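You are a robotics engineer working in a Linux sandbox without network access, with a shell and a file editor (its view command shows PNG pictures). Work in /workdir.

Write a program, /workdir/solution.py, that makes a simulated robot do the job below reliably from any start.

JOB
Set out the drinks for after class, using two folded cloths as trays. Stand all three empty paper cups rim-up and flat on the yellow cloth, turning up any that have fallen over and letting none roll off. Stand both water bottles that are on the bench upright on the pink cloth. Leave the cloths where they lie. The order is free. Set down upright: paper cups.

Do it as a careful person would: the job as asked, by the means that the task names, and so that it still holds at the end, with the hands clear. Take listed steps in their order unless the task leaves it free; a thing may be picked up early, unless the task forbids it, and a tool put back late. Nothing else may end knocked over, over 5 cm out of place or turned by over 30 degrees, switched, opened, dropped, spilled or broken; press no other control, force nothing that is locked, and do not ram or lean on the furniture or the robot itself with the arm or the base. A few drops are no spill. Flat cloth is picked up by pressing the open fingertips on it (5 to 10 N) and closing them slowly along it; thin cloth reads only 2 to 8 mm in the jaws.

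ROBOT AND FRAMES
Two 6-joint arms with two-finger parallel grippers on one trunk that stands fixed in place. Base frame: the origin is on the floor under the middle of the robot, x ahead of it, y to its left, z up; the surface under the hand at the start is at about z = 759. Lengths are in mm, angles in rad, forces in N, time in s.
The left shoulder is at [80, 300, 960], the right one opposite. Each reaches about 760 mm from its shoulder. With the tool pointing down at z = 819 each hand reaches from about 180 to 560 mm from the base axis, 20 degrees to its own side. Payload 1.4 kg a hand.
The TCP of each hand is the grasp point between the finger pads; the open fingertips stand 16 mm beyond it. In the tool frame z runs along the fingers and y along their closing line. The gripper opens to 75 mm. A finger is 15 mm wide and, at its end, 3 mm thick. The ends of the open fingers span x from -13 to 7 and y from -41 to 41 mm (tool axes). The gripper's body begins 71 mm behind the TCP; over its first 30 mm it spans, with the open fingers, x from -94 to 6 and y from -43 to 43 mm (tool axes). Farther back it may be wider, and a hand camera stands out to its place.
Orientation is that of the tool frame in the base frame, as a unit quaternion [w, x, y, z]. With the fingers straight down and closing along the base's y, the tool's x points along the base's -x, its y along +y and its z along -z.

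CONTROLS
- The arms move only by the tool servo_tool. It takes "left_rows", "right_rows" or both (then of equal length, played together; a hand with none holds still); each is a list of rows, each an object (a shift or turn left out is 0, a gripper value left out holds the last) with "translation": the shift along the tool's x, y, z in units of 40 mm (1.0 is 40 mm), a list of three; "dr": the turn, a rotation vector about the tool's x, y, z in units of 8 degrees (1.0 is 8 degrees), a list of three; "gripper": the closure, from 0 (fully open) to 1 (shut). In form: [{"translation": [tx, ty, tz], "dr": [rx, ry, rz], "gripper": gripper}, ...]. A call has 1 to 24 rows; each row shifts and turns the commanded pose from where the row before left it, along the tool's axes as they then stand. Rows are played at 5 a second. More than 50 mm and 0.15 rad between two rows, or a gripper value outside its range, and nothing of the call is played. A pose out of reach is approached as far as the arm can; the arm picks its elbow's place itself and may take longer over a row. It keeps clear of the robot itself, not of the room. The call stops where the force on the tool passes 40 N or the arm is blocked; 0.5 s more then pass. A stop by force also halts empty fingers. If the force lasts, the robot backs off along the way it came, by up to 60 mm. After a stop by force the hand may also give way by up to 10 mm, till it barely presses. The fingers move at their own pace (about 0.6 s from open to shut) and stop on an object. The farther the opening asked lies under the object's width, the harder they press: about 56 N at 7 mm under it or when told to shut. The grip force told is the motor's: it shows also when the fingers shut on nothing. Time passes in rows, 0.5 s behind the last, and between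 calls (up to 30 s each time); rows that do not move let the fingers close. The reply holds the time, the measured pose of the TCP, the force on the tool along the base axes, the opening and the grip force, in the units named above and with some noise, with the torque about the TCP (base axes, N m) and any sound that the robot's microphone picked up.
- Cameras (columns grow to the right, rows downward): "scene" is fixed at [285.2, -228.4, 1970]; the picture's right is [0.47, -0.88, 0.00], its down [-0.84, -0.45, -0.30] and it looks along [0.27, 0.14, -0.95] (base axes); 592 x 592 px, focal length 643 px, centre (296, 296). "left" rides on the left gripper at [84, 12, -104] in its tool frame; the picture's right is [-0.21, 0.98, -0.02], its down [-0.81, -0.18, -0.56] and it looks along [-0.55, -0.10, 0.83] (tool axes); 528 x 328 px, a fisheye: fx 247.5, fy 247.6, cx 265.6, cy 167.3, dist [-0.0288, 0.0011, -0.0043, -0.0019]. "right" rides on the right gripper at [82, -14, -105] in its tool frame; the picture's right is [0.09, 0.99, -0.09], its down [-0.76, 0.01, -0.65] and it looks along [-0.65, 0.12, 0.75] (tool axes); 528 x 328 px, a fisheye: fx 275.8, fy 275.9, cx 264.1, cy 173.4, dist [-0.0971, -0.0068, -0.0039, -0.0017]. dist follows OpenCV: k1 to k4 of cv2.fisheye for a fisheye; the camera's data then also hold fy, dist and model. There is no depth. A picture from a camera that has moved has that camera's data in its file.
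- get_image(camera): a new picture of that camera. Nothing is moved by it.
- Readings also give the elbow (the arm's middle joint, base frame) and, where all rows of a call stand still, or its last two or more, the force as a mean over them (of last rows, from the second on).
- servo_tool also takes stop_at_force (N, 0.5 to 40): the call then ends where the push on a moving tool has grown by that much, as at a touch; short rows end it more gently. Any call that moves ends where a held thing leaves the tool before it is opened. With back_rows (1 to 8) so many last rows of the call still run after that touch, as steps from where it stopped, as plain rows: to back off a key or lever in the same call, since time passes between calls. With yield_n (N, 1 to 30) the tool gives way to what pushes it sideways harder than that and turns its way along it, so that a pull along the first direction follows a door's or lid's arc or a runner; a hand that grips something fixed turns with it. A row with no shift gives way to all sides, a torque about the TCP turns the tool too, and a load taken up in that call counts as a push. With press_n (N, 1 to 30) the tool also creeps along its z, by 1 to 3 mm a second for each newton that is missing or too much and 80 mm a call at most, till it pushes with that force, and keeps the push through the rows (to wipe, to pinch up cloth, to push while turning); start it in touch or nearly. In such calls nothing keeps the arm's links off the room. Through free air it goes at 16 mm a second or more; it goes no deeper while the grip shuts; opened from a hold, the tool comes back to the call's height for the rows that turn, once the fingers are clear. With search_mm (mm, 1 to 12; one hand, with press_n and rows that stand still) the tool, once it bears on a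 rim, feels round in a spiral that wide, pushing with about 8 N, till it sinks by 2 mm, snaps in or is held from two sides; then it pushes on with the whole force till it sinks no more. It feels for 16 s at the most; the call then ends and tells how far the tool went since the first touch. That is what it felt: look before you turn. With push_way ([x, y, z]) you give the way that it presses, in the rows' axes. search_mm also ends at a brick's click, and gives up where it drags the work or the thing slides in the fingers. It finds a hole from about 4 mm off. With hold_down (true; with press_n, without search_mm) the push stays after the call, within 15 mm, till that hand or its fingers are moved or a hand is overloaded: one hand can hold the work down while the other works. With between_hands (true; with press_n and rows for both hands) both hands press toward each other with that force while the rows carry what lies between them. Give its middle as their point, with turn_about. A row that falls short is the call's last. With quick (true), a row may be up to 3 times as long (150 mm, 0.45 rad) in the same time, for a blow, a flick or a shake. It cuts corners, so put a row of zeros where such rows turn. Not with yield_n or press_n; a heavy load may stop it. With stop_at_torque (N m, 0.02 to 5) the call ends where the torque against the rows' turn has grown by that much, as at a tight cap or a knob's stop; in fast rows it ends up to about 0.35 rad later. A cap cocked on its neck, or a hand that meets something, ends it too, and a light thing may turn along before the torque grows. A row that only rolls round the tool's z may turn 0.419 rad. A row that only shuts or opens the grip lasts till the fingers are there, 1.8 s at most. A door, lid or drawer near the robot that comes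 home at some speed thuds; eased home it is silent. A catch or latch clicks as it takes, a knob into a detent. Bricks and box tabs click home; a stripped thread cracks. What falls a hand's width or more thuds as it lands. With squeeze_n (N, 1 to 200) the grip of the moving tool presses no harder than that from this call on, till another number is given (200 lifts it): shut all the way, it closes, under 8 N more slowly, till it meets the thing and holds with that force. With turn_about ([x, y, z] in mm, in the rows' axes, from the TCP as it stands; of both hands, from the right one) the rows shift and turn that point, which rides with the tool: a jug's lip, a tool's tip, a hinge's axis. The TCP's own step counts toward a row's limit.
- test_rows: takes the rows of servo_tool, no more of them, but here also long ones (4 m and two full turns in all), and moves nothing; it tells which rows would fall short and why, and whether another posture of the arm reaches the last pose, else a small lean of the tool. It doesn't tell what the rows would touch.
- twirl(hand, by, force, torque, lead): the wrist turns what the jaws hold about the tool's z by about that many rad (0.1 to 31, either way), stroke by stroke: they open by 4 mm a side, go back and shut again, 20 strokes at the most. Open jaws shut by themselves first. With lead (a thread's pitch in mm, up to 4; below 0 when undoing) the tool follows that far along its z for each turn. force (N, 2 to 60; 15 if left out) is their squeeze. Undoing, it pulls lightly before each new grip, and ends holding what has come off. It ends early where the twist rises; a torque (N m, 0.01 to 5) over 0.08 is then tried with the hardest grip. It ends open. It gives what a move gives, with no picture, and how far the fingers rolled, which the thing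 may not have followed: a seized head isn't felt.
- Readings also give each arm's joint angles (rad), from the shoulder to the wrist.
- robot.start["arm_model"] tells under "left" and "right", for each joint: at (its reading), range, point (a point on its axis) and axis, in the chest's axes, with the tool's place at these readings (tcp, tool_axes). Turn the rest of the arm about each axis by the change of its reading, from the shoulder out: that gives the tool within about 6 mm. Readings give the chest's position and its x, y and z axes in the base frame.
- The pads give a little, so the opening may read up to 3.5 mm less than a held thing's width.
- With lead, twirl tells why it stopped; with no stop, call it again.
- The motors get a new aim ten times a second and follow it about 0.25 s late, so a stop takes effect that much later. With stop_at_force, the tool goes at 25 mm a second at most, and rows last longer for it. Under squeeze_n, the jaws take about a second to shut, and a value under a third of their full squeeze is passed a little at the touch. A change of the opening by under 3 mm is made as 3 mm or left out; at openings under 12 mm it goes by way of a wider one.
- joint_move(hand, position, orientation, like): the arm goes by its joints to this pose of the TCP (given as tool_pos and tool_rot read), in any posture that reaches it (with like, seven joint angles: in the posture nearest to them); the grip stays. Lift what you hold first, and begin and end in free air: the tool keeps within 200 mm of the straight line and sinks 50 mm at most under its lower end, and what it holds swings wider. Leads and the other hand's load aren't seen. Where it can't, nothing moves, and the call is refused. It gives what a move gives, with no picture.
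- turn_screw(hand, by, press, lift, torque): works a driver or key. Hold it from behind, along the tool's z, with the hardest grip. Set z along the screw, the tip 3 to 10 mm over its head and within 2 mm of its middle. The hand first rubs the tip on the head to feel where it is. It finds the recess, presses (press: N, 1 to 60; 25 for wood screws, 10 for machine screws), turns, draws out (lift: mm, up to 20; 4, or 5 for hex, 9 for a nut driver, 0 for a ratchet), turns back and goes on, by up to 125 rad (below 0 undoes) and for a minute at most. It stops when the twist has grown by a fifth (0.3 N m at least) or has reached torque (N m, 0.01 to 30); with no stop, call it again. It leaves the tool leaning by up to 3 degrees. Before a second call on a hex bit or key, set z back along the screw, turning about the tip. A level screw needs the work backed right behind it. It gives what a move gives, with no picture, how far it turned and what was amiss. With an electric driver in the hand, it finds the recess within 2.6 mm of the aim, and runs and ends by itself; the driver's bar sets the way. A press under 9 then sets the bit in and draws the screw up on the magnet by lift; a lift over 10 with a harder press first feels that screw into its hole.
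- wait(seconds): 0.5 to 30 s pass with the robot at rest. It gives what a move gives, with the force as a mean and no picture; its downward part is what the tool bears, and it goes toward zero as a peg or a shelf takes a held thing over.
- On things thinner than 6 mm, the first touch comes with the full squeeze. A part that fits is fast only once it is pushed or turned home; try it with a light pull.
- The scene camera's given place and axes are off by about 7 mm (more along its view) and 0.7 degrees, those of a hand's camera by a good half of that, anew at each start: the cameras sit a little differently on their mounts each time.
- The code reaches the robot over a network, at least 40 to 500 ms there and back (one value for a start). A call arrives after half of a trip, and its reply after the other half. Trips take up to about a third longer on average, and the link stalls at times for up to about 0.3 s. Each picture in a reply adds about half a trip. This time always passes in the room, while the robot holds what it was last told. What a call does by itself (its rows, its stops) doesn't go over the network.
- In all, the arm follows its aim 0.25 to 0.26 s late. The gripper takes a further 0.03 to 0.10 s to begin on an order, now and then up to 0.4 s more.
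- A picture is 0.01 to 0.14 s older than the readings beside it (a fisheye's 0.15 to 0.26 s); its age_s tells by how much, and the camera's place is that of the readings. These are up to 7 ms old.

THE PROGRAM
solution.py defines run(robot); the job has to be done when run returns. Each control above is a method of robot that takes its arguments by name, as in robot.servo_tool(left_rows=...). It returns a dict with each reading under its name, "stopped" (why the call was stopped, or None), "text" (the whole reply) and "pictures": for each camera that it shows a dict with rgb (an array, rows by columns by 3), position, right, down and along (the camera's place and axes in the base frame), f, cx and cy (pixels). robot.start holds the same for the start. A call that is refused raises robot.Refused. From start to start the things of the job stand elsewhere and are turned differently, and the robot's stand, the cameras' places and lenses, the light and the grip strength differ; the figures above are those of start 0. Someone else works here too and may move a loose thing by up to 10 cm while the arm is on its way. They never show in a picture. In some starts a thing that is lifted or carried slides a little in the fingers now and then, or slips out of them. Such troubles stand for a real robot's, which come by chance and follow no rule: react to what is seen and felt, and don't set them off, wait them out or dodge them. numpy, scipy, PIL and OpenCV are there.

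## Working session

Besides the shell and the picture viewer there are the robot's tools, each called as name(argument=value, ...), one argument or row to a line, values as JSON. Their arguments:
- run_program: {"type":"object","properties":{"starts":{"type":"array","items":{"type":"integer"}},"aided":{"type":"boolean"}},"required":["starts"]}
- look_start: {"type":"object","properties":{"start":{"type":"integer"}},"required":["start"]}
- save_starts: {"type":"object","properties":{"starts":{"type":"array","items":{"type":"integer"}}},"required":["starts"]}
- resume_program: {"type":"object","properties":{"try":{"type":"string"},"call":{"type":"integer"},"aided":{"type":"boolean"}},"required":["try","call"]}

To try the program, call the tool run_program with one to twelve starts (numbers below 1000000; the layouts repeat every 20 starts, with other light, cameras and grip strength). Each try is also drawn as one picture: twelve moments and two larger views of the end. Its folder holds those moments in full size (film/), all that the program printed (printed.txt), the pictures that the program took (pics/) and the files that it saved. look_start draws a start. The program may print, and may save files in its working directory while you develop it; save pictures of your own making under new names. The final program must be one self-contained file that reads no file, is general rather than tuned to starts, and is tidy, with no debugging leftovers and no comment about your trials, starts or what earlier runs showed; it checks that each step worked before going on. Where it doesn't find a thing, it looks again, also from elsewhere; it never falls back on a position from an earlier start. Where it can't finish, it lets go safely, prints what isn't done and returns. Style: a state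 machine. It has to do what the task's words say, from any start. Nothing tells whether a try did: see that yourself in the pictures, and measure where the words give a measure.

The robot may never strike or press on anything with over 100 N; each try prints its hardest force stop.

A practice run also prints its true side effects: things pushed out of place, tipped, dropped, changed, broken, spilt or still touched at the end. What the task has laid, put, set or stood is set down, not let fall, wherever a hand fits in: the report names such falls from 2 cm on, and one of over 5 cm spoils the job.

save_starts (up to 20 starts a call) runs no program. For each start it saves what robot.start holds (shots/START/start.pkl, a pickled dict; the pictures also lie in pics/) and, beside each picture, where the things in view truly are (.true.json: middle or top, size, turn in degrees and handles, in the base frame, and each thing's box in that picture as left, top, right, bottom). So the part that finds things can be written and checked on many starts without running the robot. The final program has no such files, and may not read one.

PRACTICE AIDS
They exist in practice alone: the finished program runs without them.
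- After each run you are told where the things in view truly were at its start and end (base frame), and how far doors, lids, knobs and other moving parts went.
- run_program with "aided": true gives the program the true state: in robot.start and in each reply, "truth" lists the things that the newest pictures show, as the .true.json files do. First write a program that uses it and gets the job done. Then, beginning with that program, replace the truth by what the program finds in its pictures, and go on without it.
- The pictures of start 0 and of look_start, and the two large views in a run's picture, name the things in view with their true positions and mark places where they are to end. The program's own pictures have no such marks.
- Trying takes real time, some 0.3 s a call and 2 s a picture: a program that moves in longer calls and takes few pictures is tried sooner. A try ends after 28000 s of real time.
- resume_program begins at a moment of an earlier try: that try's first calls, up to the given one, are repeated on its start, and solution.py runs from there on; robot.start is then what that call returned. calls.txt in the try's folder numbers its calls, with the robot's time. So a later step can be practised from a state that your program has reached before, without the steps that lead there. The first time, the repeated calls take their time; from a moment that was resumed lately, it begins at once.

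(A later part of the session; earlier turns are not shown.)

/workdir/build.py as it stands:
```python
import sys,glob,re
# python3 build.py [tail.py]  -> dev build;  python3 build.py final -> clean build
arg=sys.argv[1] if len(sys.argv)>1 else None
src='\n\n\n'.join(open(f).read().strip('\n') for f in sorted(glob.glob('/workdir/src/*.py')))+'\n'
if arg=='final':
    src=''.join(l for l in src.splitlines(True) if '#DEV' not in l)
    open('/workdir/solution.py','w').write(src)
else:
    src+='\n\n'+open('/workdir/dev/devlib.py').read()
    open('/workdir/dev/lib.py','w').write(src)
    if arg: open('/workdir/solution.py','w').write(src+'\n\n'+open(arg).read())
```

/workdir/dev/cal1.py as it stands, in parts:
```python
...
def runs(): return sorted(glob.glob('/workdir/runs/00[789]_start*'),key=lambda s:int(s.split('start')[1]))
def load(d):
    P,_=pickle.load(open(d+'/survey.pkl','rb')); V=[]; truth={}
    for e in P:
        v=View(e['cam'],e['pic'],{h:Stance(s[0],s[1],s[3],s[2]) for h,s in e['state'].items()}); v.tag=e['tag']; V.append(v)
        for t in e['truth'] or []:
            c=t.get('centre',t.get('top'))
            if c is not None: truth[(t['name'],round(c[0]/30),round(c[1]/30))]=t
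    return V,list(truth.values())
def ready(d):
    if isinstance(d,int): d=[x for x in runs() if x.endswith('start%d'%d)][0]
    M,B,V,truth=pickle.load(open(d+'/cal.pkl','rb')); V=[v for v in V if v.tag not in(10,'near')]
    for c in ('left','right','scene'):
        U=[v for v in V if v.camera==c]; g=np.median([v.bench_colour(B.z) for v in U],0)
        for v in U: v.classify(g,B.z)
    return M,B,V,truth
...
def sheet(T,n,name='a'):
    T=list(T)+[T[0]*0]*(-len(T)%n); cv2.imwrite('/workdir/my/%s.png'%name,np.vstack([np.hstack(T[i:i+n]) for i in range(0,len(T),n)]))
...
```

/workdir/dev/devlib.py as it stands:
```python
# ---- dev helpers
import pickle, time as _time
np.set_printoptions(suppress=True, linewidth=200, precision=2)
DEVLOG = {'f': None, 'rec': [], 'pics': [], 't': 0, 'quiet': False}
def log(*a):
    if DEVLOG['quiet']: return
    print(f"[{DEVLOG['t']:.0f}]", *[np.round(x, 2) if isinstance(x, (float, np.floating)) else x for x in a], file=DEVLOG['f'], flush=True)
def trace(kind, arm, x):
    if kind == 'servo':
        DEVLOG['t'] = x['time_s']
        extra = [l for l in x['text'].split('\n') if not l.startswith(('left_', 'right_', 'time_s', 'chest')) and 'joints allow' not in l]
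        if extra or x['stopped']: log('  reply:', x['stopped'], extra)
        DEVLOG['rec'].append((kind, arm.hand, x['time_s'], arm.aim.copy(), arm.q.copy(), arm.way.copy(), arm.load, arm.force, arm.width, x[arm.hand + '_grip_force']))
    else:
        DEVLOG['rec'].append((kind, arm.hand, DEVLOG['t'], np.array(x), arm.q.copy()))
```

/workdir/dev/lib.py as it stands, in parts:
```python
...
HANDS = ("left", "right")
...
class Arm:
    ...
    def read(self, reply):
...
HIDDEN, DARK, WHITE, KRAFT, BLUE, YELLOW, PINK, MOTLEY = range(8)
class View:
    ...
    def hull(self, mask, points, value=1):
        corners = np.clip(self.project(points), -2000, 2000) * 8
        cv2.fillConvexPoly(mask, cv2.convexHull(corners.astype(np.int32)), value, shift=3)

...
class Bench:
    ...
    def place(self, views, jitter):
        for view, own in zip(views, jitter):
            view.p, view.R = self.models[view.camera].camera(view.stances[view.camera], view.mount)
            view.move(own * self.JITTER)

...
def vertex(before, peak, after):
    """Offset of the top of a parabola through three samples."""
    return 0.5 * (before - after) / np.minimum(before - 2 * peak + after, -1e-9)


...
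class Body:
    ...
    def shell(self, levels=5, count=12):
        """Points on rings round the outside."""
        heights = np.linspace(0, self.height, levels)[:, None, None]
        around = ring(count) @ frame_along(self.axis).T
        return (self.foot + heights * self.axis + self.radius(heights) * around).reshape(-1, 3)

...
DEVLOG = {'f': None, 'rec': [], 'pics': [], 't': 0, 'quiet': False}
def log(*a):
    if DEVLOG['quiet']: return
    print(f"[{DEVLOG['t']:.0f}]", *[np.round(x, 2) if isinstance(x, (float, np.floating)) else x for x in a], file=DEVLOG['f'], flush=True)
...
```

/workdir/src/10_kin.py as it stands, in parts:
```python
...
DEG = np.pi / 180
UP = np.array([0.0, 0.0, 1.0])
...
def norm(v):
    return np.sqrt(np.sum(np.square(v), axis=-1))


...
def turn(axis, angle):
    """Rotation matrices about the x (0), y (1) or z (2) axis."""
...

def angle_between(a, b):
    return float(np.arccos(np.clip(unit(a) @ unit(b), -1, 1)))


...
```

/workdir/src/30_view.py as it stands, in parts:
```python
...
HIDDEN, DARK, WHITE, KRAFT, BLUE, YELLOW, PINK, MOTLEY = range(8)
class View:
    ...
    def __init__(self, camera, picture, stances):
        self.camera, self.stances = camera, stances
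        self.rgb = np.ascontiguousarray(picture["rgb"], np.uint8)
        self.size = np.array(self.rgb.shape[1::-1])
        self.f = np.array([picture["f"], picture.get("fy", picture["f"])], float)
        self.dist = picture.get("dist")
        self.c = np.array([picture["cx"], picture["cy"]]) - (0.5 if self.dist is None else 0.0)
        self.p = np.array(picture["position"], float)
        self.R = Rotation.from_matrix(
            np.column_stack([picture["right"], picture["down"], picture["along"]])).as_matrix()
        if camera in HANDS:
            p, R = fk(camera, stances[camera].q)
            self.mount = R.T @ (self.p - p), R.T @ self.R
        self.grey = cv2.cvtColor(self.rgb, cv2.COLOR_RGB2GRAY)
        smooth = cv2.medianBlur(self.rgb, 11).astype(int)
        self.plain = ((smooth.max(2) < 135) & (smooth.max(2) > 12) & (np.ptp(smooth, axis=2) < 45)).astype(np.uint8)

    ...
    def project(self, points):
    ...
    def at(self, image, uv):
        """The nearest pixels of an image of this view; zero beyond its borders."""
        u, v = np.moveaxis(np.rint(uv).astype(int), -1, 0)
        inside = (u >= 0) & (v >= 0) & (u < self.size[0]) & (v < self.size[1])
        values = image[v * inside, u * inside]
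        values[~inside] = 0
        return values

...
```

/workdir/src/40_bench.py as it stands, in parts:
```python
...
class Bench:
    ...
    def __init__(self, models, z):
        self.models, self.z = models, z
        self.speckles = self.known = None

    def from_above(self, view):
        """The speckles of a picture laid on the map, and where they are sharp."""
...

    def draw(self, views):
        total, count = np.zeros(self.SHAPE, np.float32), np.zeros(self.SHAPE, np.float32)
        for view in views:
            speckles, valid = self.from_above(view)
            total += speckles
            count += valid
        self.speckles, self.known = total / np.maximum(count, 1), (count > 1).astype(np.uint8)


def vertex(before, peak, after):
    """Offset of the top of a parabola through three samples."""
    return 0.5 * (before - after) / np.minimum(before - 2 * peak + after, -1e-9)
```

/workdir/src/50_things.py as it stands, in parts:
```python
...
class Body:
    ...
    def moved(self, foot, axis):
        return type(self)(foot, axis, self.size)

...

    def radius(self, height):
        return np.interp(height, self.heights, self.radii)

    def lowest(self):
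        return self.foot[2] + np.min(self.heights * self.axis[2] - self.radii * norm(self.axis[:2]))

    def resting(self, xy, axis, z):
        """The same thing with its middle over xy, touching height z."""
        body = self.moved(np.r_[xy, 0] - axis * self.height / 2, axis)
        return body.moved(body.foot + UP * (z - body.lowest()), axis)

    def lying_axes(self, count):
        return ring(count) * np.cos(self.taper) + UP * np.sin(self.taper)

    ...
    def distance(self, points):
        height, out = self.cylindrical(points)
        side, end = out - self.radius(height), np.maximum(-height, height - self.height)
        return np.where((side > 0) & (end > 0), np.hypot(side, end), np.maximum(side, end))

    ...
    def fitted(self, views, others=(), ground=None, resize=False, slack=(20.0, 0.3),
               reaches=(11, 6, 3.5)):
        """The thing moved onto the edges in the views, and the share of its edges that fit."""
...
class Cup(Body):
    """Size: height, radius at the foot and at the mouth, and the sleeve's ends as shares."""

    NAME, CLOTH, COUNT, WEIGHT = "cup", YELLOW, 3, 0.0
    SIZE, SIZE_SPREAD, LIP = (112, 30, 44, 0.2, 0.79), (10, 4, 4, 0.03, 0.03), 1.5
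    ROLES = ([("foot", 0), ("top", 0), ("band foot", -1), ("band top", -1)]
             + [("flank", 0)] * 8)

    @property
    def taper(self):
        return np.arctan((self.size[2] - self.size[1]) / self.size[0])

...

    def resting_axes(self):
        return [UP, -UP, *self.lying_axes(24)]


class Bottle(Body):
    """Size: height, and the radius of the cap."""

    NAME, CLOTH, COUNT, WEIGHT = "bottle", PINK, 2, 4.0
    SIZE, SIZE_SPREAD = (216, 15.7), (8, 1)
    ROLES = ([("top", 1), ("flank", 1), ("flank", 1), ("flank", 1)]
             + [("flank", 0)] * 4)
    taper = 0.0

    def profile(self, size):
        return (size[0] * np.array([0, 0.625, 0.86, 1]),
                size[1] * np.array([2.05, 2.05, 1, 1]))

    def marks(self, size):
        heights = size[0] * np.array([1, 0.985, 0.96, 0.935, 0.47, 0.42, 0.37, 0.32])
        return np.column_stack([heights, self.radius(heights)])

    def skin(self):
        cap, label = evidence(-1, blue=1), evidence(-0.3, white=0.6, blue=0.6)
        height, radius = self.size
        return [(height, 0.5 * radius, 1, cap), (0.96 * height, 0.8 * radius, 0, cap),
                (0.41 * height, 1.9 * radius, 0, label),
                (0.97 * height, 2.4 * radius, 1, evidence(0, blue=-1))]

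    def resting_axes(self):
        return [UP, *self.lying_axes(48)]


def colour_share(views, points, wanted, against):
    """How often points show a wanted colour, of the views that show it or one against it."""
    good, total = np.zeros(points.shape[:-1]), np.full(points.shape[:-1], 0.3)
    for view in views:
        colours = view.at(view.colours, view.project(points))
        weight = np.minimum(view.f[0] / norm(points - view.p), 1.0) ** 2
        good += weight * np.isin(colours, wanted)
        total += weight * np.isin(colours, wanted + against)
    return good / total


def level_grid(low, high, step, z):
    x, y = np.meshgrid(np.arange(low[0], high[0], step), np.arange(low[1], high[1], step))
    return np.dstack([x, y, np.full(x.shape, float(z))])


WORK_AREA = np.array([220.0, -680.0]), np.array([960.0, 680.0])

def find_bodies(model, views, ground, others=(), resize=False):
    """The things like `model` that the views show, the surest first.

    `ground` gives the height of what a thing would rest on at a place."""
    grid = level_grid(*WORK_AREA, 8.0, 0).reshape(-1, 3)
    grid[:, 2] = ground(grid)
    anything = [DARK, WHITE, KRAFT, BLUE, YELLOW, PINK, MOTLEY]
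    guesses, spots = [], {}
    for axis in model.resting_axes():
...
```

View /workdir/my/a.png

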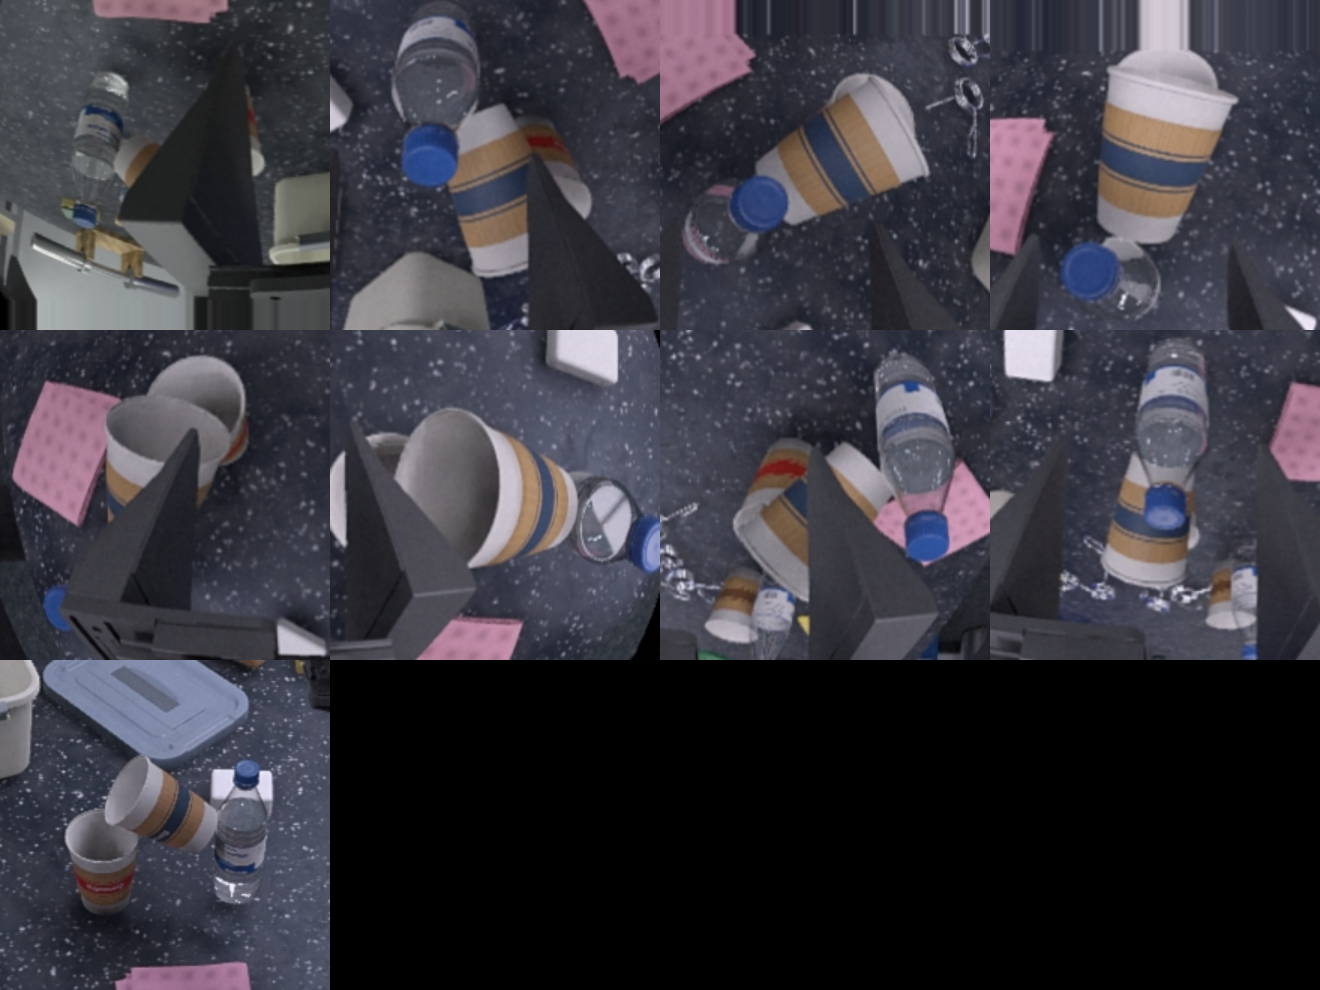

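```bash
cd /workdir && python3 - <<'E'
import re
s=open('src/50_things.py').read()
a=s.index('def find_bodies')
s=s[:a]+'''def guess_poses(model, views, ground, others, propped):
    """Rough poses at which the colours fit, the best first: (score, thing, shift)."""
    grid = level_grid(*WORK_AREA, 8.0, 0).reshape(-1, 3)
    grid[:, 2] = ground(grid)

    def best_spots(levels, most):
        points = np.vstack([grid + level * UP for level in levels])
        for other in others:
            points = points[other.distance(points) > 12]
        share = model.key_share(views, points)
        return points[np.argsort(-share)[:min(most, np.sum(share > 0.3))]]

    guesses, spots = [], {}
    for axis in sphere(70) if propped else model.resting_axes():
        body = model.resting(np.zeros(2), axis, 0)
        key = body.foot + body.KEY * body.height * axis
        levels = tuple(range(30, 240, 14)) if propped else (round(key[2]),)
        if levels not in spots:
            spots[levels] = best_spots(levels, 500)
        shifts = spots[levels] - key
        shifts = shifts[shifts[:, 2] > ground(shifts + key) - 10]
        likeness, seen = body.likeness(views, shifts)
        guesses += [(score, body, shift)
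                    for score, shift in zip(likeness * seen / (seen + 1), shifts) if score > 0.15]
    return sorted(guesses, key=lambda guess: -guess[0])


def find_bodies(model, views, ground, others=(), resize=False):
    """The things like `model` that the views show, the surest first.

    `ground` gives the height of what a thing would rest on at a place."""
    found = []
    for propped in (False, True):
        if len(found) == model.COUNT:
            break
        guesses = guess_poses(model, views, ground, [*found, *others], propped)
        for _ in range(model.COUNT + 4):
            if not guesses or len(found) == model.COUNT:
                break
            spot = guesses[0][1].middle + guesses[0][2]
            rivals = []
            for _, body, shift in guesses:
                if (len(rivals) < 4 and norm(body.middle + shift - spot) < 25
                        and all(body.axis @ rival.axis < 0.8 for rival in rivals)):
                    rivals.append(body.moved(body.foot + shift, body.axis))
            fits = [body.fitted(views, [*found, *others], None if propped else body.lowest(), resize,
                                reaches=(14, 9, 6, 3.5)) for body in rivals]
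            merits = [body.plausible() * share * body.likeness(views)[0][0] for body, share in fits]
            body = fits[np.argmax(merits)][0]
            log('   guess', body.NAME, propped, guesses[0][0], np.array(merits), fits[np.argmax(merits)][1], body.middle, body.tilt / DEG, body.size)  #DEV
            if max(merits) > 0.2:
                found.append(body)
            guesses = [(score, rough, shift) for score, rough, shift in guesses
                       if norm(rough.middle + shift - spot) > 25
                       and all(other.distance(rough.middle + shift) > 20 for other in found)]
    return found
'''
s=s.replace('''    def resting_axes(self):
        return [UP, -UP, *self.lying_axes(24)]
''','''    def resting_axes(self):
        return [UP, -UP, *self.lying_axes(24)]

    def key_share(self, views, points):
        sleeve, cup = colour_shares(views, points, [KRAFT, MOTLEY], [KRAFT, MOTLEY, WHITE])
        return 4 * sleeve * cup
''')
s=s.replace('''    def resting_axes(self):
        return [UP, *self.lying_axes(48)]
''','''    def resting_axes(self):
        return [UP, *self.lying_axes(48)]

    def key_share(self, views, points):
        return colour_shares(views, points, [BLUE])[0]
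''')
a=s.index('def colour_share'); b=s.index('def level_grid')
s=s[:a]+'''def colour_shares(views, points, *groups):
    """For each group of colours, how often the points show one of them."""
    tables = np.array([np.isin(np.arange(8), group) for group in (*groups, range(1, 8))])
    counts = 0.0
    for view in views:
        weight = np.minimum(view.f[0] / norm(points - view.p), 1.0) ** 2
        counts += weight * tables[:, view.at(view.colours, view.project(points))]
    return counts[:-1] / (counts[-1] + 0.3)


'''+s[b:]
s=s.replace('NAME, CLOTH, COUNT, WEIGHT = "cup", YELLOW, 3, 0.0','NAME, CLOTH, COUNT, WEIGHT, KEY = "cup", YELLOW, 3, 0.0, 0.5')
s=s.replace('NAME, CLOTH, COUNT, WEIGHT = "bottle", PINK, 2, 4.0','NAME, CLOTH, COUNT, WEIGHT, KEY = "bottle", PINK, 2, 4.0, 0.96')
s=s.replace('''    def radius(self, height):''','''    def plausible(self):
        return np.all(np.abs(self.size - self.SIZE) < 2.2 * np.array(self.SIZE_SPREAD))

    def radius(self, height):''',1)
open('src/50_things.py','w').write(s)
s=open('src/10_kin.py').read()
s=s.replace('''def angle_between''','''def sphere(count):
    """Unit vectors evenly all round."""
    z = 1 - (2 * np.arange(count) + 1) / count
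    return turn(2, 2.4 * np.arange(count))[..., 0] * np.sqrt(1 - z * z)[:, None] + np.outer(z, UP)


def angle_between''')
open('src/10_kin.py','w').write(s)
s=open('src/30_view.py').read()
s=s.replace('''        self.plain = ((smooth.max(2) < 135) & (smooth.max(2) > 12) & (np.ptp(smooth, axis=2) < 45)).astype(np.uint8)''','''        light, tint = smooth.max(2), np.ptp(smooth, axis=2)
        self.plain = ((light > 12) & (light < 135) & (tint < 45)).astype(np.uint8)''')
open('src/30_view.py','w').write(s)
E
cat > dev/det1.py <<'E'
import sys; sys.path.insert(0,'/workdir/dev')
from cal1 import *
for d in runs():
    if len(sys.argv)>1 and d.split('start')[1] not in sys.argv[1:]: continue
    M,B,V,truth=ready(d); t0=time.time(); g=lambda p:B.z+0*p[...,0]; DEVLOG['quiet']=len(sys.argv)==1 or len(sys.argv)>6
    bo=find_bodies(Bottle(UP,UP,Bottle.SIZE),V,g,(),True); cu=find_bodies(Cup(UP,UP,Cup.SIZE),V,g,bo,True)
    print(d.split('/')[-1],' %.1fs'%(time.time()-t0),len(bo),len(cu),end=' ')
    for b in bo+cu:
        T=[t for t in truth if t['name'].endswith(b.NAME)]; t=min(T,key=lambda t:norm(b.middle-t['centre']))
        print('|',np.round(b.middle-t['centre']).astype(int),round(b.tilt/DEG-t['tilt']),np.round(b.size[:3]).astype(int) if b.NAME=='cup' else '',end='')
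    print(t['size']); pickle.dump((bo,cu),open(d+'/det.pkl','wb'))
E
python3 build.py && (python3 dev/det1.py 0 1 2 3 4 5 6 7 8 9 > /tmp/a.txt & python3 dev/det1.py 10 11 12 13 14 15 16 17 19 38 >/tmp/b.txt; wait; cat /tmp/a.txt /tmp/b.txt)
```

```text
007_start0  3.3s 2 3 | [-1 -1  2] 0 | [-2 -2  2] 0 | [-2 -1  1] 0 [108  32  47]| [-1 -1  1] 0 [107  32  47]| [ 0 -1  1] 0 [108  32  47][96.0, 94.0, 109.0]
008_start1  3.2s 2 3 | [0 0 2] 0 | [0 0 2] 0 | [0 0 1] 0 [115  32  46]| [0 0 1] 0 [116  32  46]| [0 0 1] 0 [115  32  47][95.0, 93.0, 116.0]
008_start2  3.4s 2 3 | [0 1 2] 0 | [0 1 1] 0 | [1 2 1] -1 [114  31  44]| [1 1 1] 0 [115  31  44]| [1 1 1] 0 [113  31  44][90.0, 88.0, 115.0]
009_start3  3.7s 2 3 | [ 0 -1  1] 0 | [ 0 -2  1] 0 | [-2 -1  0] 0 [112  33  47]| [ 0 -2  0] 0 [112  33  47]| [ 0 -1  0] 1 [111  33  48][97.0, 95.0, 112.0]
008_start4  3.5s 2 3 | [-1 -2  0] 0 | [ 0 -2  1] 0 | [ 1 -1  0] 0 [107  33  47]| [ 0 -2  0] 0 [106  33  47]| [-2 -2  0] 0 [107  33  47][97.0, 94.0, 107.0]
008_start5  3.4s 2 3 | [0 1 0] 0 | [1 2 0] 0 | [0 2 0] 0 [105  30  43]| [ 1  2 -1] 0 [104  30  43]| [0 1 0] 1 [104  30  43][88.0, 86.0, 105.0]
008_start6  9.9s 2 3 | [ 1 -1  3] 0 | [ 1 -1  2] 0 | [0 0 1] -1 [118  32  46]| [1 0 2] 0 [118  32  46]| [0 0 1] 0 [119  32  46][94.0, 92.0, 119.0]
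008_start7  3.5s 2 3 | [0 1 1] 0 | [1 1 0] 0 | [ 0  1 -1] 0 [104  31  46]| [ 2  1 -1] 1 [103  32  46]| [1 1 0] 0 [105  32  45][94.0, 92.0, 104.0]
008_start8  3.7s 2 3 | [0 2 1] 0 | [0 3 1] 0 | [0 3 2] 0 [119  29  42]| [1 3 1] 0 [118  29  43]| [0 3 2] 1 [118  29  42][87.0, 85.0, 119.0]
008_start9  3.6s 2 3 | [ 0 -1  1] 0 | [-1 -1  1] 0 | [ 0 -1  0] 0 [112  31  45]| [ 0 -1  0] 0 [112  31  45]| [0 0 0] 1 [113  31  45][92.0, 90.0, 113.0]
009_start10  3.3s 2 3 | [2 4 1] 0 | [-1  4  1] 0 | [-1  4  0] 0 [105  31  45]| [0 4 0] 0 [105  31  45]| [1 4 1] 0 [106  31  44][92.0, 90.0, 106.0]
008_start11  3.6s 2 3 | [-1  1  1] 0 | [0 2 1] 0 | [0 2 0] 0 [109  31  45]| [-1  1  0] 0 [110  31  45]| [ 0  1 -1] 0 [109  31  45][92.0, 90.0, 110.0]
009_start12  3.4s 2 3 | [-1  0  1] 0 | [-1  0  1] 0 | [ 0 -1  2] 0 [108  30  42]| [ 0 -1  1] 0 [106  29  43]| [-1 -1  1] 1 [107  30  42][87.0, 85.0, 107.0]
008_start13  3.2s 2 3 | [ 1 -2  0] 0 | [ 0 -1  0] 1 | [ 0 -1  0] 0 [111  28  41]| [-1  0  0] 0 [112  28  41]| [ 0 -1 -1] 1 [112  28  41][84.0, 82.0, 112.0]
008_start14  3.0s 2 3 | [-1  1  1] 1 | [-1 -1  0] 0 | [ 0 -1  0] 0 [118  31  45]| [-1 -1 -1] 0 [118  31  45]| [0 0 0] 0 [119  31  45][92.0, 90.0, 119.0]
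008_start15  3.3s 2 3 | [ 0 -3  1] 0 | [-1 -2  1] 0 | [ 1 -2  1] 0 [121  29  42]| [ 0 -3  0] 0 [121  29  42]| [-1 -3  0] 0 [120  29  42][86.0, 84.0, 121.0]
009_start16  3.4s 2 3 | [-2 -1  1] 0 | [0 0 1] 0 | [-1  0 -1] 0 [107  32  46]| [-1 -1 -1] 0 [107  32  46]| [ 0  0 -1] 0 [107  31  45][94.0, 91.0, 108.0]
009_start17  3.7s 2 3 | [1 0 1] 0 | [0 0 1] 0 | [1 0 1] 0 [112  33  47]| [1 0 1] 0 [112  33  47]| [1 0 0] 0 [111  32  47][96.0, 93.0, 112.0]
009_start19  3.8s 2 3 | [0 3 1] 0 | [-1  2  1] 0 | [-1  2  1] 0 [111  32  46]| [0 3 1] 0 [110  32  47]| [0 3 1] 0 [111  32  46][95.0, 93.0, 112.0]
007_start38  3.7s 2 3 | [-2 -3  1] 0 | [-3 -2  1] 0 | [-4  0  1] 0 [120  31  45]| [-1 -3  2] 0 [119  31  45]| [-3 -2  1] 0 [119  31  45][92.0, 90.0, 120.0]
```

```bash
cd /workdir && cat > dev/cloth0.py <<'E'
import sys; sys.path.insert(0,'/workdir/dev')
from cal1 import *
T=[]
for s in (0,1,5,11,13,38):
    M,B,V,truth=ready(s)
    for t in truth:
        if 'cloth' not in t['name']: continue
        c=np.array(t['centre'][:2]); sc=[]
        zs=np.arange(6,30,1.5)
        for z in zs:
            G=level_grid(c-45,c+45,1.5,B.z+z); tot=0; sq=0
            for v in V:
                uv=v.project(G); ok=np.isin(v.at(v.colours,uv),[YELLOW,PINK]).astype(np.float32)
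                g=cv2.remap(v.grey,uv.astype(np.float32),None,cv2.INTER_LINEAR).astype(np.float32)
                ok=cv2.erode(ok,np.ones((9,9)))
                h=(cv2.GaussianBlur(g,(0,0),1)/(cv2.GaussianBlur(g,(0,0),3)+1)-1)*ok
                tot=tot+h; sq=sq+h*h
            sc.append((tot**2-sq).sum())
        k=np.argmax(sc); print(s,round(zs[k]+1.5*vertex(*sc[k-1:k+2]),1),'true',round(t['top_z']-B.z,1))
        G=level_grid(c-130,c+130,0.8,B.z+zs[k]); ims=[];ws=[]
        for v in V:
            uv=v.project(G); w=v.at(v.clear,uv)*(v.f[0]/norm(G-v.p)*(v.p[2]-G[...,2])/norm(G-v.p))**6
            ims.append(cv2.remap(v.rgb,uv.astype(np.float32),None,cv2.INTER_LINEAR)*w[...,None]); ws.append(w)
        im=(sum(ims)/(sum(ws)[...,None]+1e-9)).astype(np.uint8)[...,::-1].copy()
        cv2.polylines(im,[((np.array(t['corners'])[:,:2]-c+130)/0.8).astype(np.int32)],True,(0,255,0),1); T.append(im)
sheet(T,4)
E
python3 dev/cloth0.py
```

```text
0 11.6 true 18.5
0 11.8 true 18.5
1 11.5 true 18.2
1 11.6 true 18.2
5 11.4 true 20.0
5 11.8 true 20.0
11 11.7 true 19.2
11 11.7 true 19.2
13 11.7 true 19.9
13 11.6 true 19.9
38 11.6 true 19.0
38 11.6 true 19.0
```

View /workdir/my/a.png

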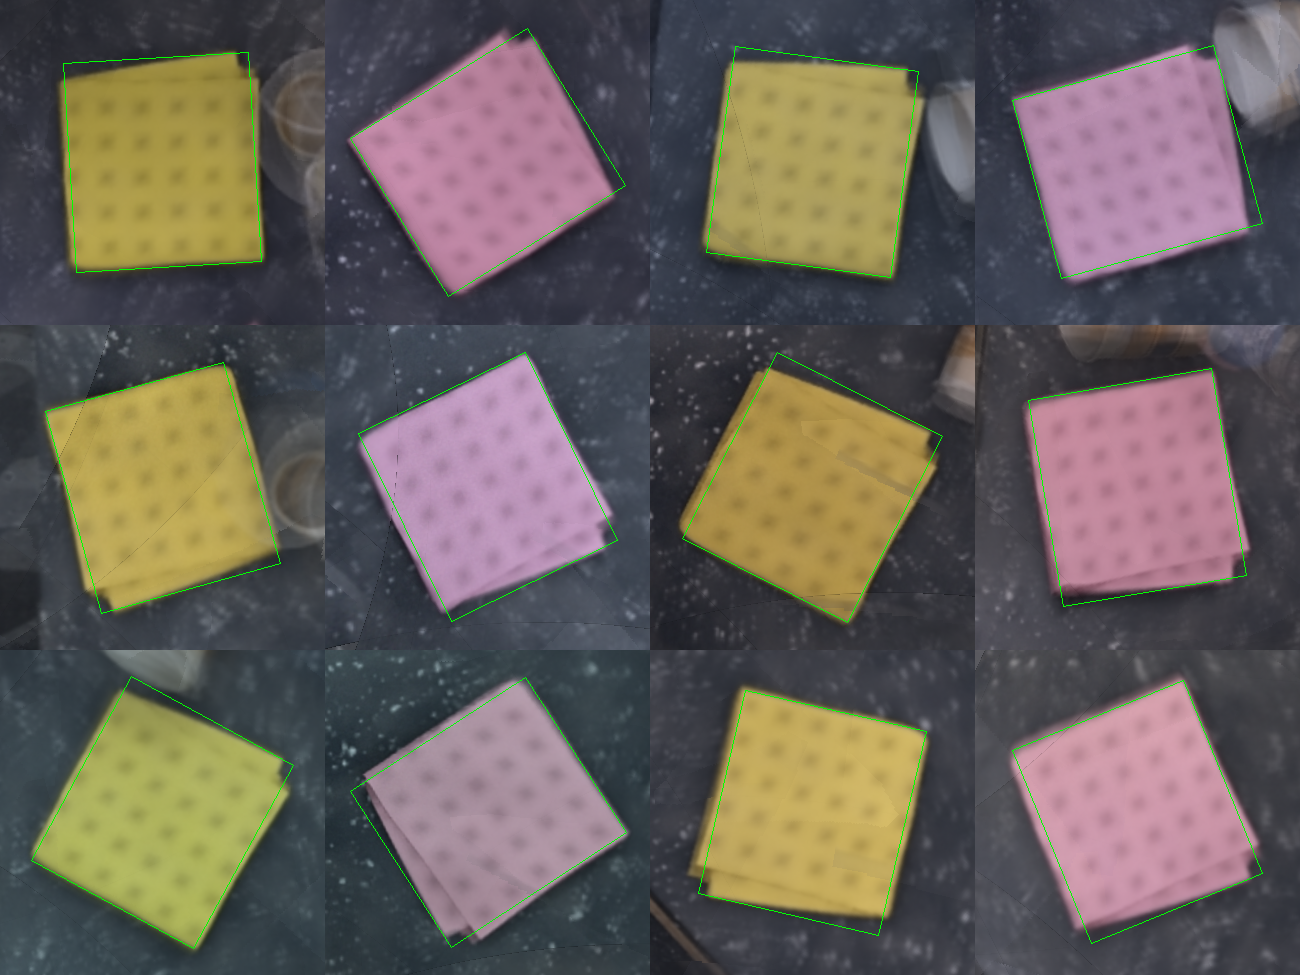

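```bash
cd /workdir && cat > src/60_room.py <<'E'
# ------------------------------------------------------------ surroundings

class Cloth:
    """A folded cloth: the height of its top, and how far inside its outline a place lies."""

    CELL, HALF = 1.5, 150.0

    def __init__(self, colour, views, around, bench_z):
        self.colour, self.corner = colour, around - self.HALF
        self.z = self.top(views, around, bench_z)
        points = level_grid(self.corner, around + self.HALF, self.CELL, self.z)
        cloth, bench = colour_shares(views, points, [colour], [DARK])
        _, blob, stats, _ = cv2.connectedComponentsWithStats(
            ((cloth > 2.5 * bench) & (cloth > 0.15)).astype(np.uint8))
        stats[0] = 0
        inside = ndimage.binary_fill_holes(blob == np.argmax(stats[:, 4]))
        self.inset_map = self.CELL * (ndimage.distance_transform_edt(inside)
                                      - ndimage.distance_transform_edt(~inside))
        self.middle = points[inside].mean(0)
        self.area = inside.sum() * self.CELL ** 2

    @classmethod
    def find(cls, colour, views, bench_z):
        points = level_grid(*WORK_AREA, 8.0, bench_z + 10)
        share = ndimage.uniform_filter(colour_shares(views, points, [colour])[0], 19)
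        if share.max() < 0.3:
            return None
        return cls(colour, views, points.reshape(-1, 3)[np.argmax(share), :2], bench_z)

    def top(self, views, around, bench_z):
        """The height at which the views agree best on the cloth's pattern."""
        levels, agreement = bench_z + np.arange(2, 34, 1.5), []
        for z in levels:
            points, patterns = level_grid(around - 45, around + 45, self.CELL, z), []
            for view in views:
                uv = view.project(points).astype(np.float32)
                shown = cv2.erode((view.at(view.colours, uv) == self.colour).astype(np.uint8),
                                  np.ones((9, 9), np.uint8))
                grey = cv2.remap(view.grey, uv, None, cv2.INTER_LINEAR).astype(np.float32) + 1
                patterns.append(shown * (cv2.GaussianBlur(grey, (0, 0), 1)
                                         / cv2.GaussianBlur(grey, (0, 0), 3) - 1))
            agreement.append(np.sum(np.sum(patterns, 0) ** 2) - np.sum(np.square(patterns)))
        best = np.argmax(agreement[1:-1]) + 1
        return levels[best] + 1.5 * np.clip(vertex(*agreement[best - 1:best + 2]), -1, 1)

    def inset(self, points):
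        cells = (np.atleast_2d(points)[:, :2] - self.corner) / self.CELL
        return ndimage.map_coordinates(self.inset_map, cells.T[::-1], order=1, mode="nearest")


class Clutter:
    """All else on the bench: the space that no picture shows to be empty."""

    LOW, HIGH, CELL, TALLEST = np.array([100.0, -820.0]), np.array([1060.0, 820.0]), 10.0, 240.0
    SURVEYED = 690.0

    def __init__(self, views, bench, cloths, things):
        self.bench = bench
        floor = level_grid(self.LOW, self.HIGH, self.CELL, bench.z)
        points = np.array([floor + h * UP for h in np.arange(0, self.TALLEST, self.CELL)])
        fine = level_grid(self.LOW, self.HIGH, self.CELL / 4, bench.z + 6)
        solid, empty, littered, bare = 0, 0, 0, 0
        for view in views:
            known = np.zeros(view.grey.shape, np.uint8)
            for thing in things:
                view.hull(known, thing.shell(6, 16))
            unknown = (cv2.dilate(known, np.ones((7, 7), np.uint8)) == 0) & (view.clear > 0)
            other = ~np.isin(view.colours, [HIDDEN, DARK, YELLOW, PINK])
            uv = view.project(points)
            solid += view.at(other & unknown, uv).astype(np.int8)
            empty += view.at(~other & unknown, uv).astype(np.int8)
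            _, blob, stats, _ = cv2.connectedComponentsWithStats(other.astype(np.uint8))
            litter = other & (stats[:, 2:4].max(1) > 9)[blob]
            litter = cv2.dilate(litter.astype(np.uint8), np.ones((7, 7), np.uint8)) > 0
            uv, sharp = view.project(fine), norm(fine - view.p) < 2.6 * view.f[0]
            littered += sharp * view.at(litter & unknown, uv).astype(int)
            bare += sharp * view.at(~litter & unknown & (view.colours == DARK), uv).astype(int)
        taken = (solid >= 3) & (empty <= 0.15 * solid)
        parts, _ = ndimage.label(taken, np.ones((3, 3, 3)))
        taken &= np.isin(parts, parts[:3][taken[:3]])
        taken[:2] = False
        taken |= np.abs(points[..., 1]) > self.SURVEYED
        self.taken = taken  #DEV
        self.gaps = self.CELL * (ndimage.distance_transform_edt(
            np.pad(~taken, [(0, 8), (0, 0), (0, 0)], constant_values=True)) - 0.5)
        free = (littered < 0.6 * bare) & bench.proven(fine)
        for cloth in cloths:
            free &= (cloth.inset(fine.reshape(-1, 3)) < -5).reshape(free.shape)
        self.bare = self.CELL / 4 * ndimage.distance_transform_edt(free)

    def distance(self, points):
        cells = (points - np.r_[self.LOW, self.bench.z]) / self.CELL
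        return ndimage.map_coordinates(self.gaps, np.moveaxis(cells, -1, 0)[::-1], order=1,
                                       mode="nearest")

    def bare_around(self, points):
        """How far the bench is bare round these places."""
        cells = (points[:, :2] - self.LOW) / (self.CELL / 4)
        return ndimage.map_coordinates(self.bare, cells.T[::-1], order=1)
E
python3 - <<'E'
s=open('/workdir/src/40_bench.py').read()
a=s.index('    def draw(self'); b=s.index('def vertex')
s=s[:a]+'''    def draw(self, views):
        total, squares, count = np.zeros((3, *self.SHAPE), np.float32)
        for view in views:
            speckles, valid = self.from_above(view)
            total += speckles
            squares += speckles ** 2
            count += valid
        self.speckles, self.known = total / np.maximum(count, 1), (count > 1).astype(np.uint8)
        shared, own = (cv2.blur(sums, (21, 21)) for sums in (total ** 2 - squares,
                                                             squares * np.maximum(count - 1, 1)))
        self.agreed = cv2.morphologyEx((shared > 0.45 * own + 1e-6).astype(np.uint8), cv2.MORPH_CLOSE,
                                       np.ones((25, 25), np.uint8))

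    def proven(self, points):
        """Whether pictures agree on the speckles there, so that it is truly the bench top."""
        cells = (points[..., :2] - self.CORNER) / self.CELL
        return ndimage.map_coordinates(self.agreed, np.moveaxis(cells, -1, 0)[::-1], order=0) > 0


'''+s[b:]
s=s.replace("self.speckles = self.known = None","self.speckles = self.known = self.agreed = None")
open('/workdir/src/40_bench.py','w').write(s)
E
cat > dev/room1.py <<'E'
import sys; sys.path.insert(0,'/workdir/dev')
from cal1 import *
T=[]
for s in map(int,sys.argv[2:]):
    d=[x for x in runs() if x.endswith('start%d'%s)][0]
    M,B,V,truth=ready(d); bo,cu=pickle.load(open(d+'/det.pkl','rb')); t0=time.time()
    B.draw([v for v in V if v.camera in HANDS])
    C={c:Cloth.find(c,V,B.z) for c in (YELLOW,PINK)}; t1=time.time()
    K=Clutter(V,B,C.values(),bo+cu); print(s,'%.1f %.1f'%(t1-t0,time.time()-t1),[(c.middle.round(1),round(c.z-B.z,1),round(c.area)) for c in C.values()])
    pickle.dump((M,B,C,K,bo+cu),open(d+'/world.pkl','wb'))
    G=level_grid(K.LOW,K.HIGH,2.5,B.z); ims=[];ws=[]
    for v in V:
        uv=v.project(G); w=v.at(v.clear,uv)*(v.f[0]/norm(G-v.p)*(v.p[2]-G[...,2])/norm(G-v.p))**10
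        ims.append(cv2.remap(v.rgb,uv.astype(np.float32),None,cv2.INTER_LINEAR)*w[...,None]); ws.append(w)
    im=(sum(ims)/(sum(ws)[...,None]+1e-30)).astype(np.uint8)[...,::-1].copy()
    H=(K.taken*np.arange(len(K.taken))[:,None,None]).max(0); H=cv2.resize(H.astype(np.uint8),None,fx=4,fy=4,interpolation=0)
    col=cv2.applyColorMap(H*10,cv2.COLORMAP_JET); im[H>0]=(0.4*im+0.6*col)[H>0]
    im[K.bare>0]=np.clip(im[K.bare>0]+np.array([0,45,0]),0,255)
    for b in bo+cu: cv2.polylines(im,[cv2.convexHull(((b.shell()[:,:2]-K.LOW)/2.5).astype(np.int32))],True,(255,255,255))
    T.append(im.transpose(1,0,2)[::-1,::-1])
sheet(T,2,sys.argv[1])
E
python3 build.py && python3 dev/room1.py a 0 1 5 6 9 38
```

```text
0 1.1 1.2 [(array([460.2,  23.5, 771.1]), np.float64(11.6), 26262), (array([518.2, 256.9, 771.3]), np.float64(11.8), 26314)]
1 1.2 1.1 [(array([384.3, 351.7, 773.3]), np.float64(11.5), 26012), (array([436.3, -27.5, 773.3]), np.float64(11.5), 25909)]
5 1.1 1.1 [(array([ 334.2, -135. ,  764.3]), np.float64(11.3), 26206), (array([405.9, 340.3, 764.7]), np.float64(11.6), 25589)]
6 1.2 1.1 [(array([514.7, 316.4, 773.5]), np.float64(12.0), 26050), (array([359.5, -77.1, 772.9]), np.float64(11.4), 25942)]
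9 1.1 1.1 [(array([344.6, 412.4, 765.1]), np.float64(11.8), 26107), (array([390.8,  94.5, 765. ]), np.float64(11.7), 25922)]
38 1.1 1.1 [(array([560.6, 228.2, 773.6]), np.float64(11.6), 26687), (array([375.5, -42. , 773.6]), np.float64(11.6), 26476)]
```

View /workdir/my/a.png

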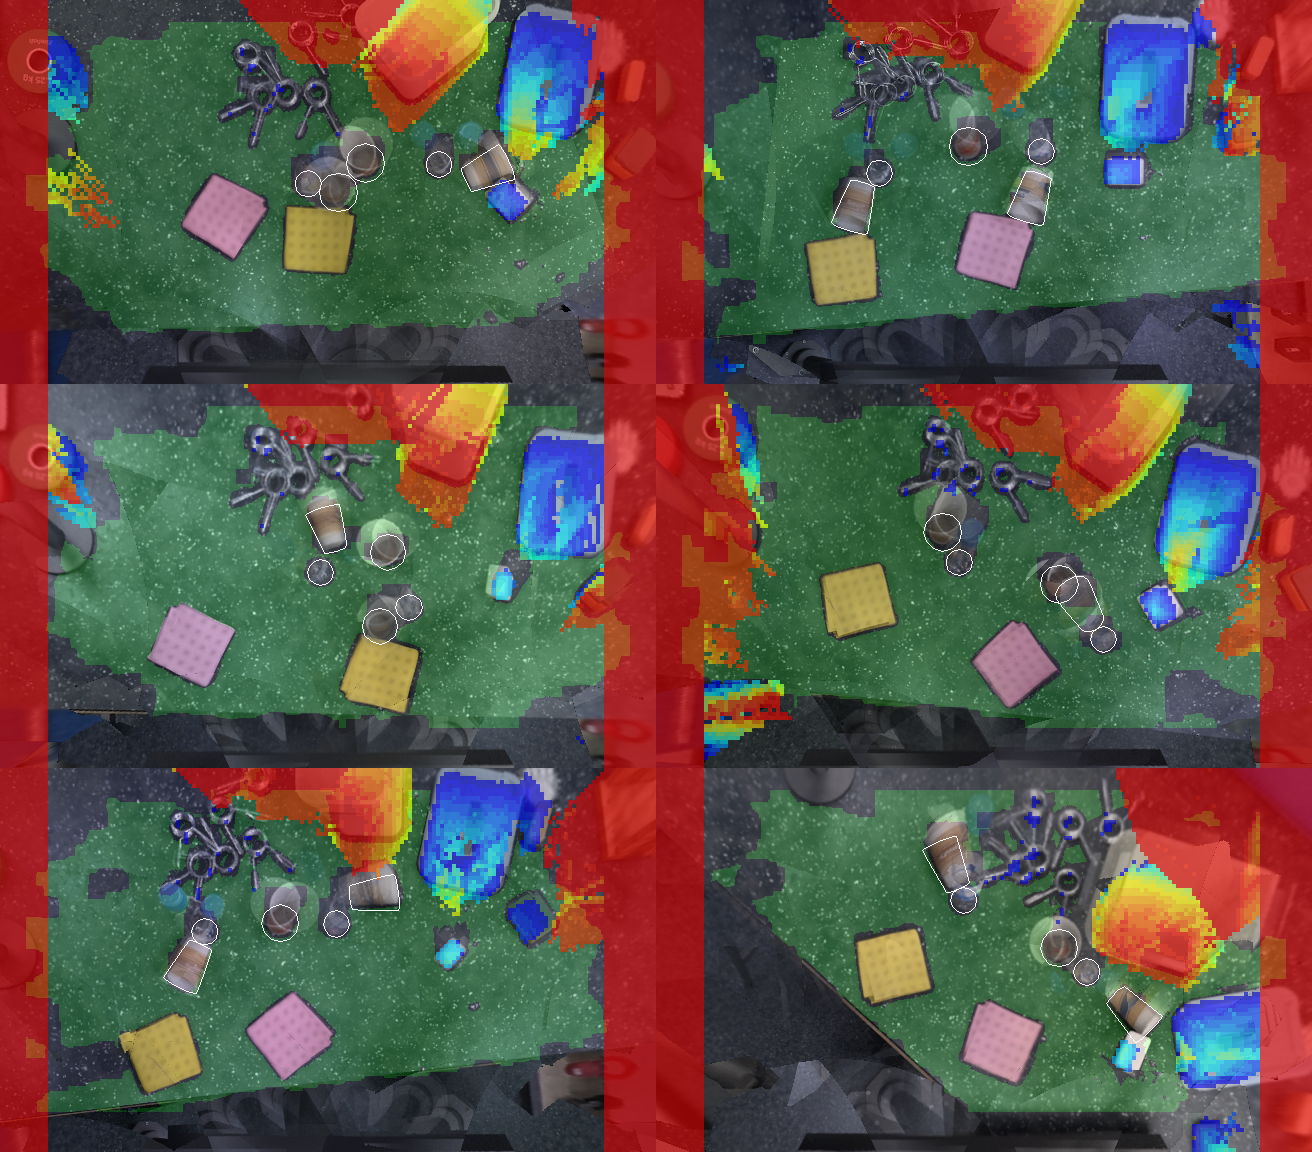

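```bash
cd /workdir && python3 - <<'E'
s=open('/workdir/src/60_room.py').read()
s=s.replace('''        parts, _ = ndimage.label(taken, np.ones((3, 3, 3)))
        taken &= np.isin(parts, parts[:3][taken[:3]])
''','''        footprint = ndimage.binary_opening(taken[1] & taken[2])
        taken[4:] &= ndimage.distance_transform_edt(~footprint) * self.CELL <= self.OVERHANG
''').replace("    SURVEYED = 690.0","    SURVEYED, OVERHANG = 690.0, 40.0").replace("10.0, 240.0","10.0, 200.0")
open('/workdir/src/60_room.py','w').write(s)
E
python3 build.py && (python3 dev/room1.py b 0 1 2 3 5 6 10 11 12 13 >/tmp/a.txt & python3 dev/room1.py c 14 15 16 17 > /tmp/c.txt; python3 dev/room1.py a 4 7 8 9 19 38 >/tmp/b.txt; wait; cat /tmp/[abc].txt | sed 's/np.float64//g;s/array//g' | awk '{print $1,$(NF-7),$(NF-6),$(NF-1),$NF}' | tr '\n' ';')
```

```text
0 771.1]), (11.6), (11.8), 26314)];1 773.3]), (11.5), (11.5), 25909)];2 (11.9), 26309), (11.5), 26316)];3 780.5]), (11.5), (11.8), 26026)];5 764.3]), (11.3), (11.6), 25589)];6 773.5]), (12.0), (11.4), 25942)];10 781.3]), (11.5), (11.6), 25790)];11 (11.8), 25994), (11.6), 26039)];12 769.4]), (11.5), (11.8), 25585)];13 (11.6), 25983), (11.7), 25623)];4 (11.5), 26201), (11.5), 26114)];7 770.3]), (11.3), (11.6), 25787)];8 770.7]), (11.5), (12.0), 25798)];9 (11.8), 26107), (11.7), 25922)];19 779.5]), (11.4), (11.8), 25722)];38 (11.6), 26687), (11.6), 26476)];14 765.9]), (11.7), (11.7), 25616)];15 771.3]), (11.5), (12.0), 25792)];16 ]), (11.5), (11.6), 25922)];17 769.4]), (11.3), (11.5), 26402)];
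```

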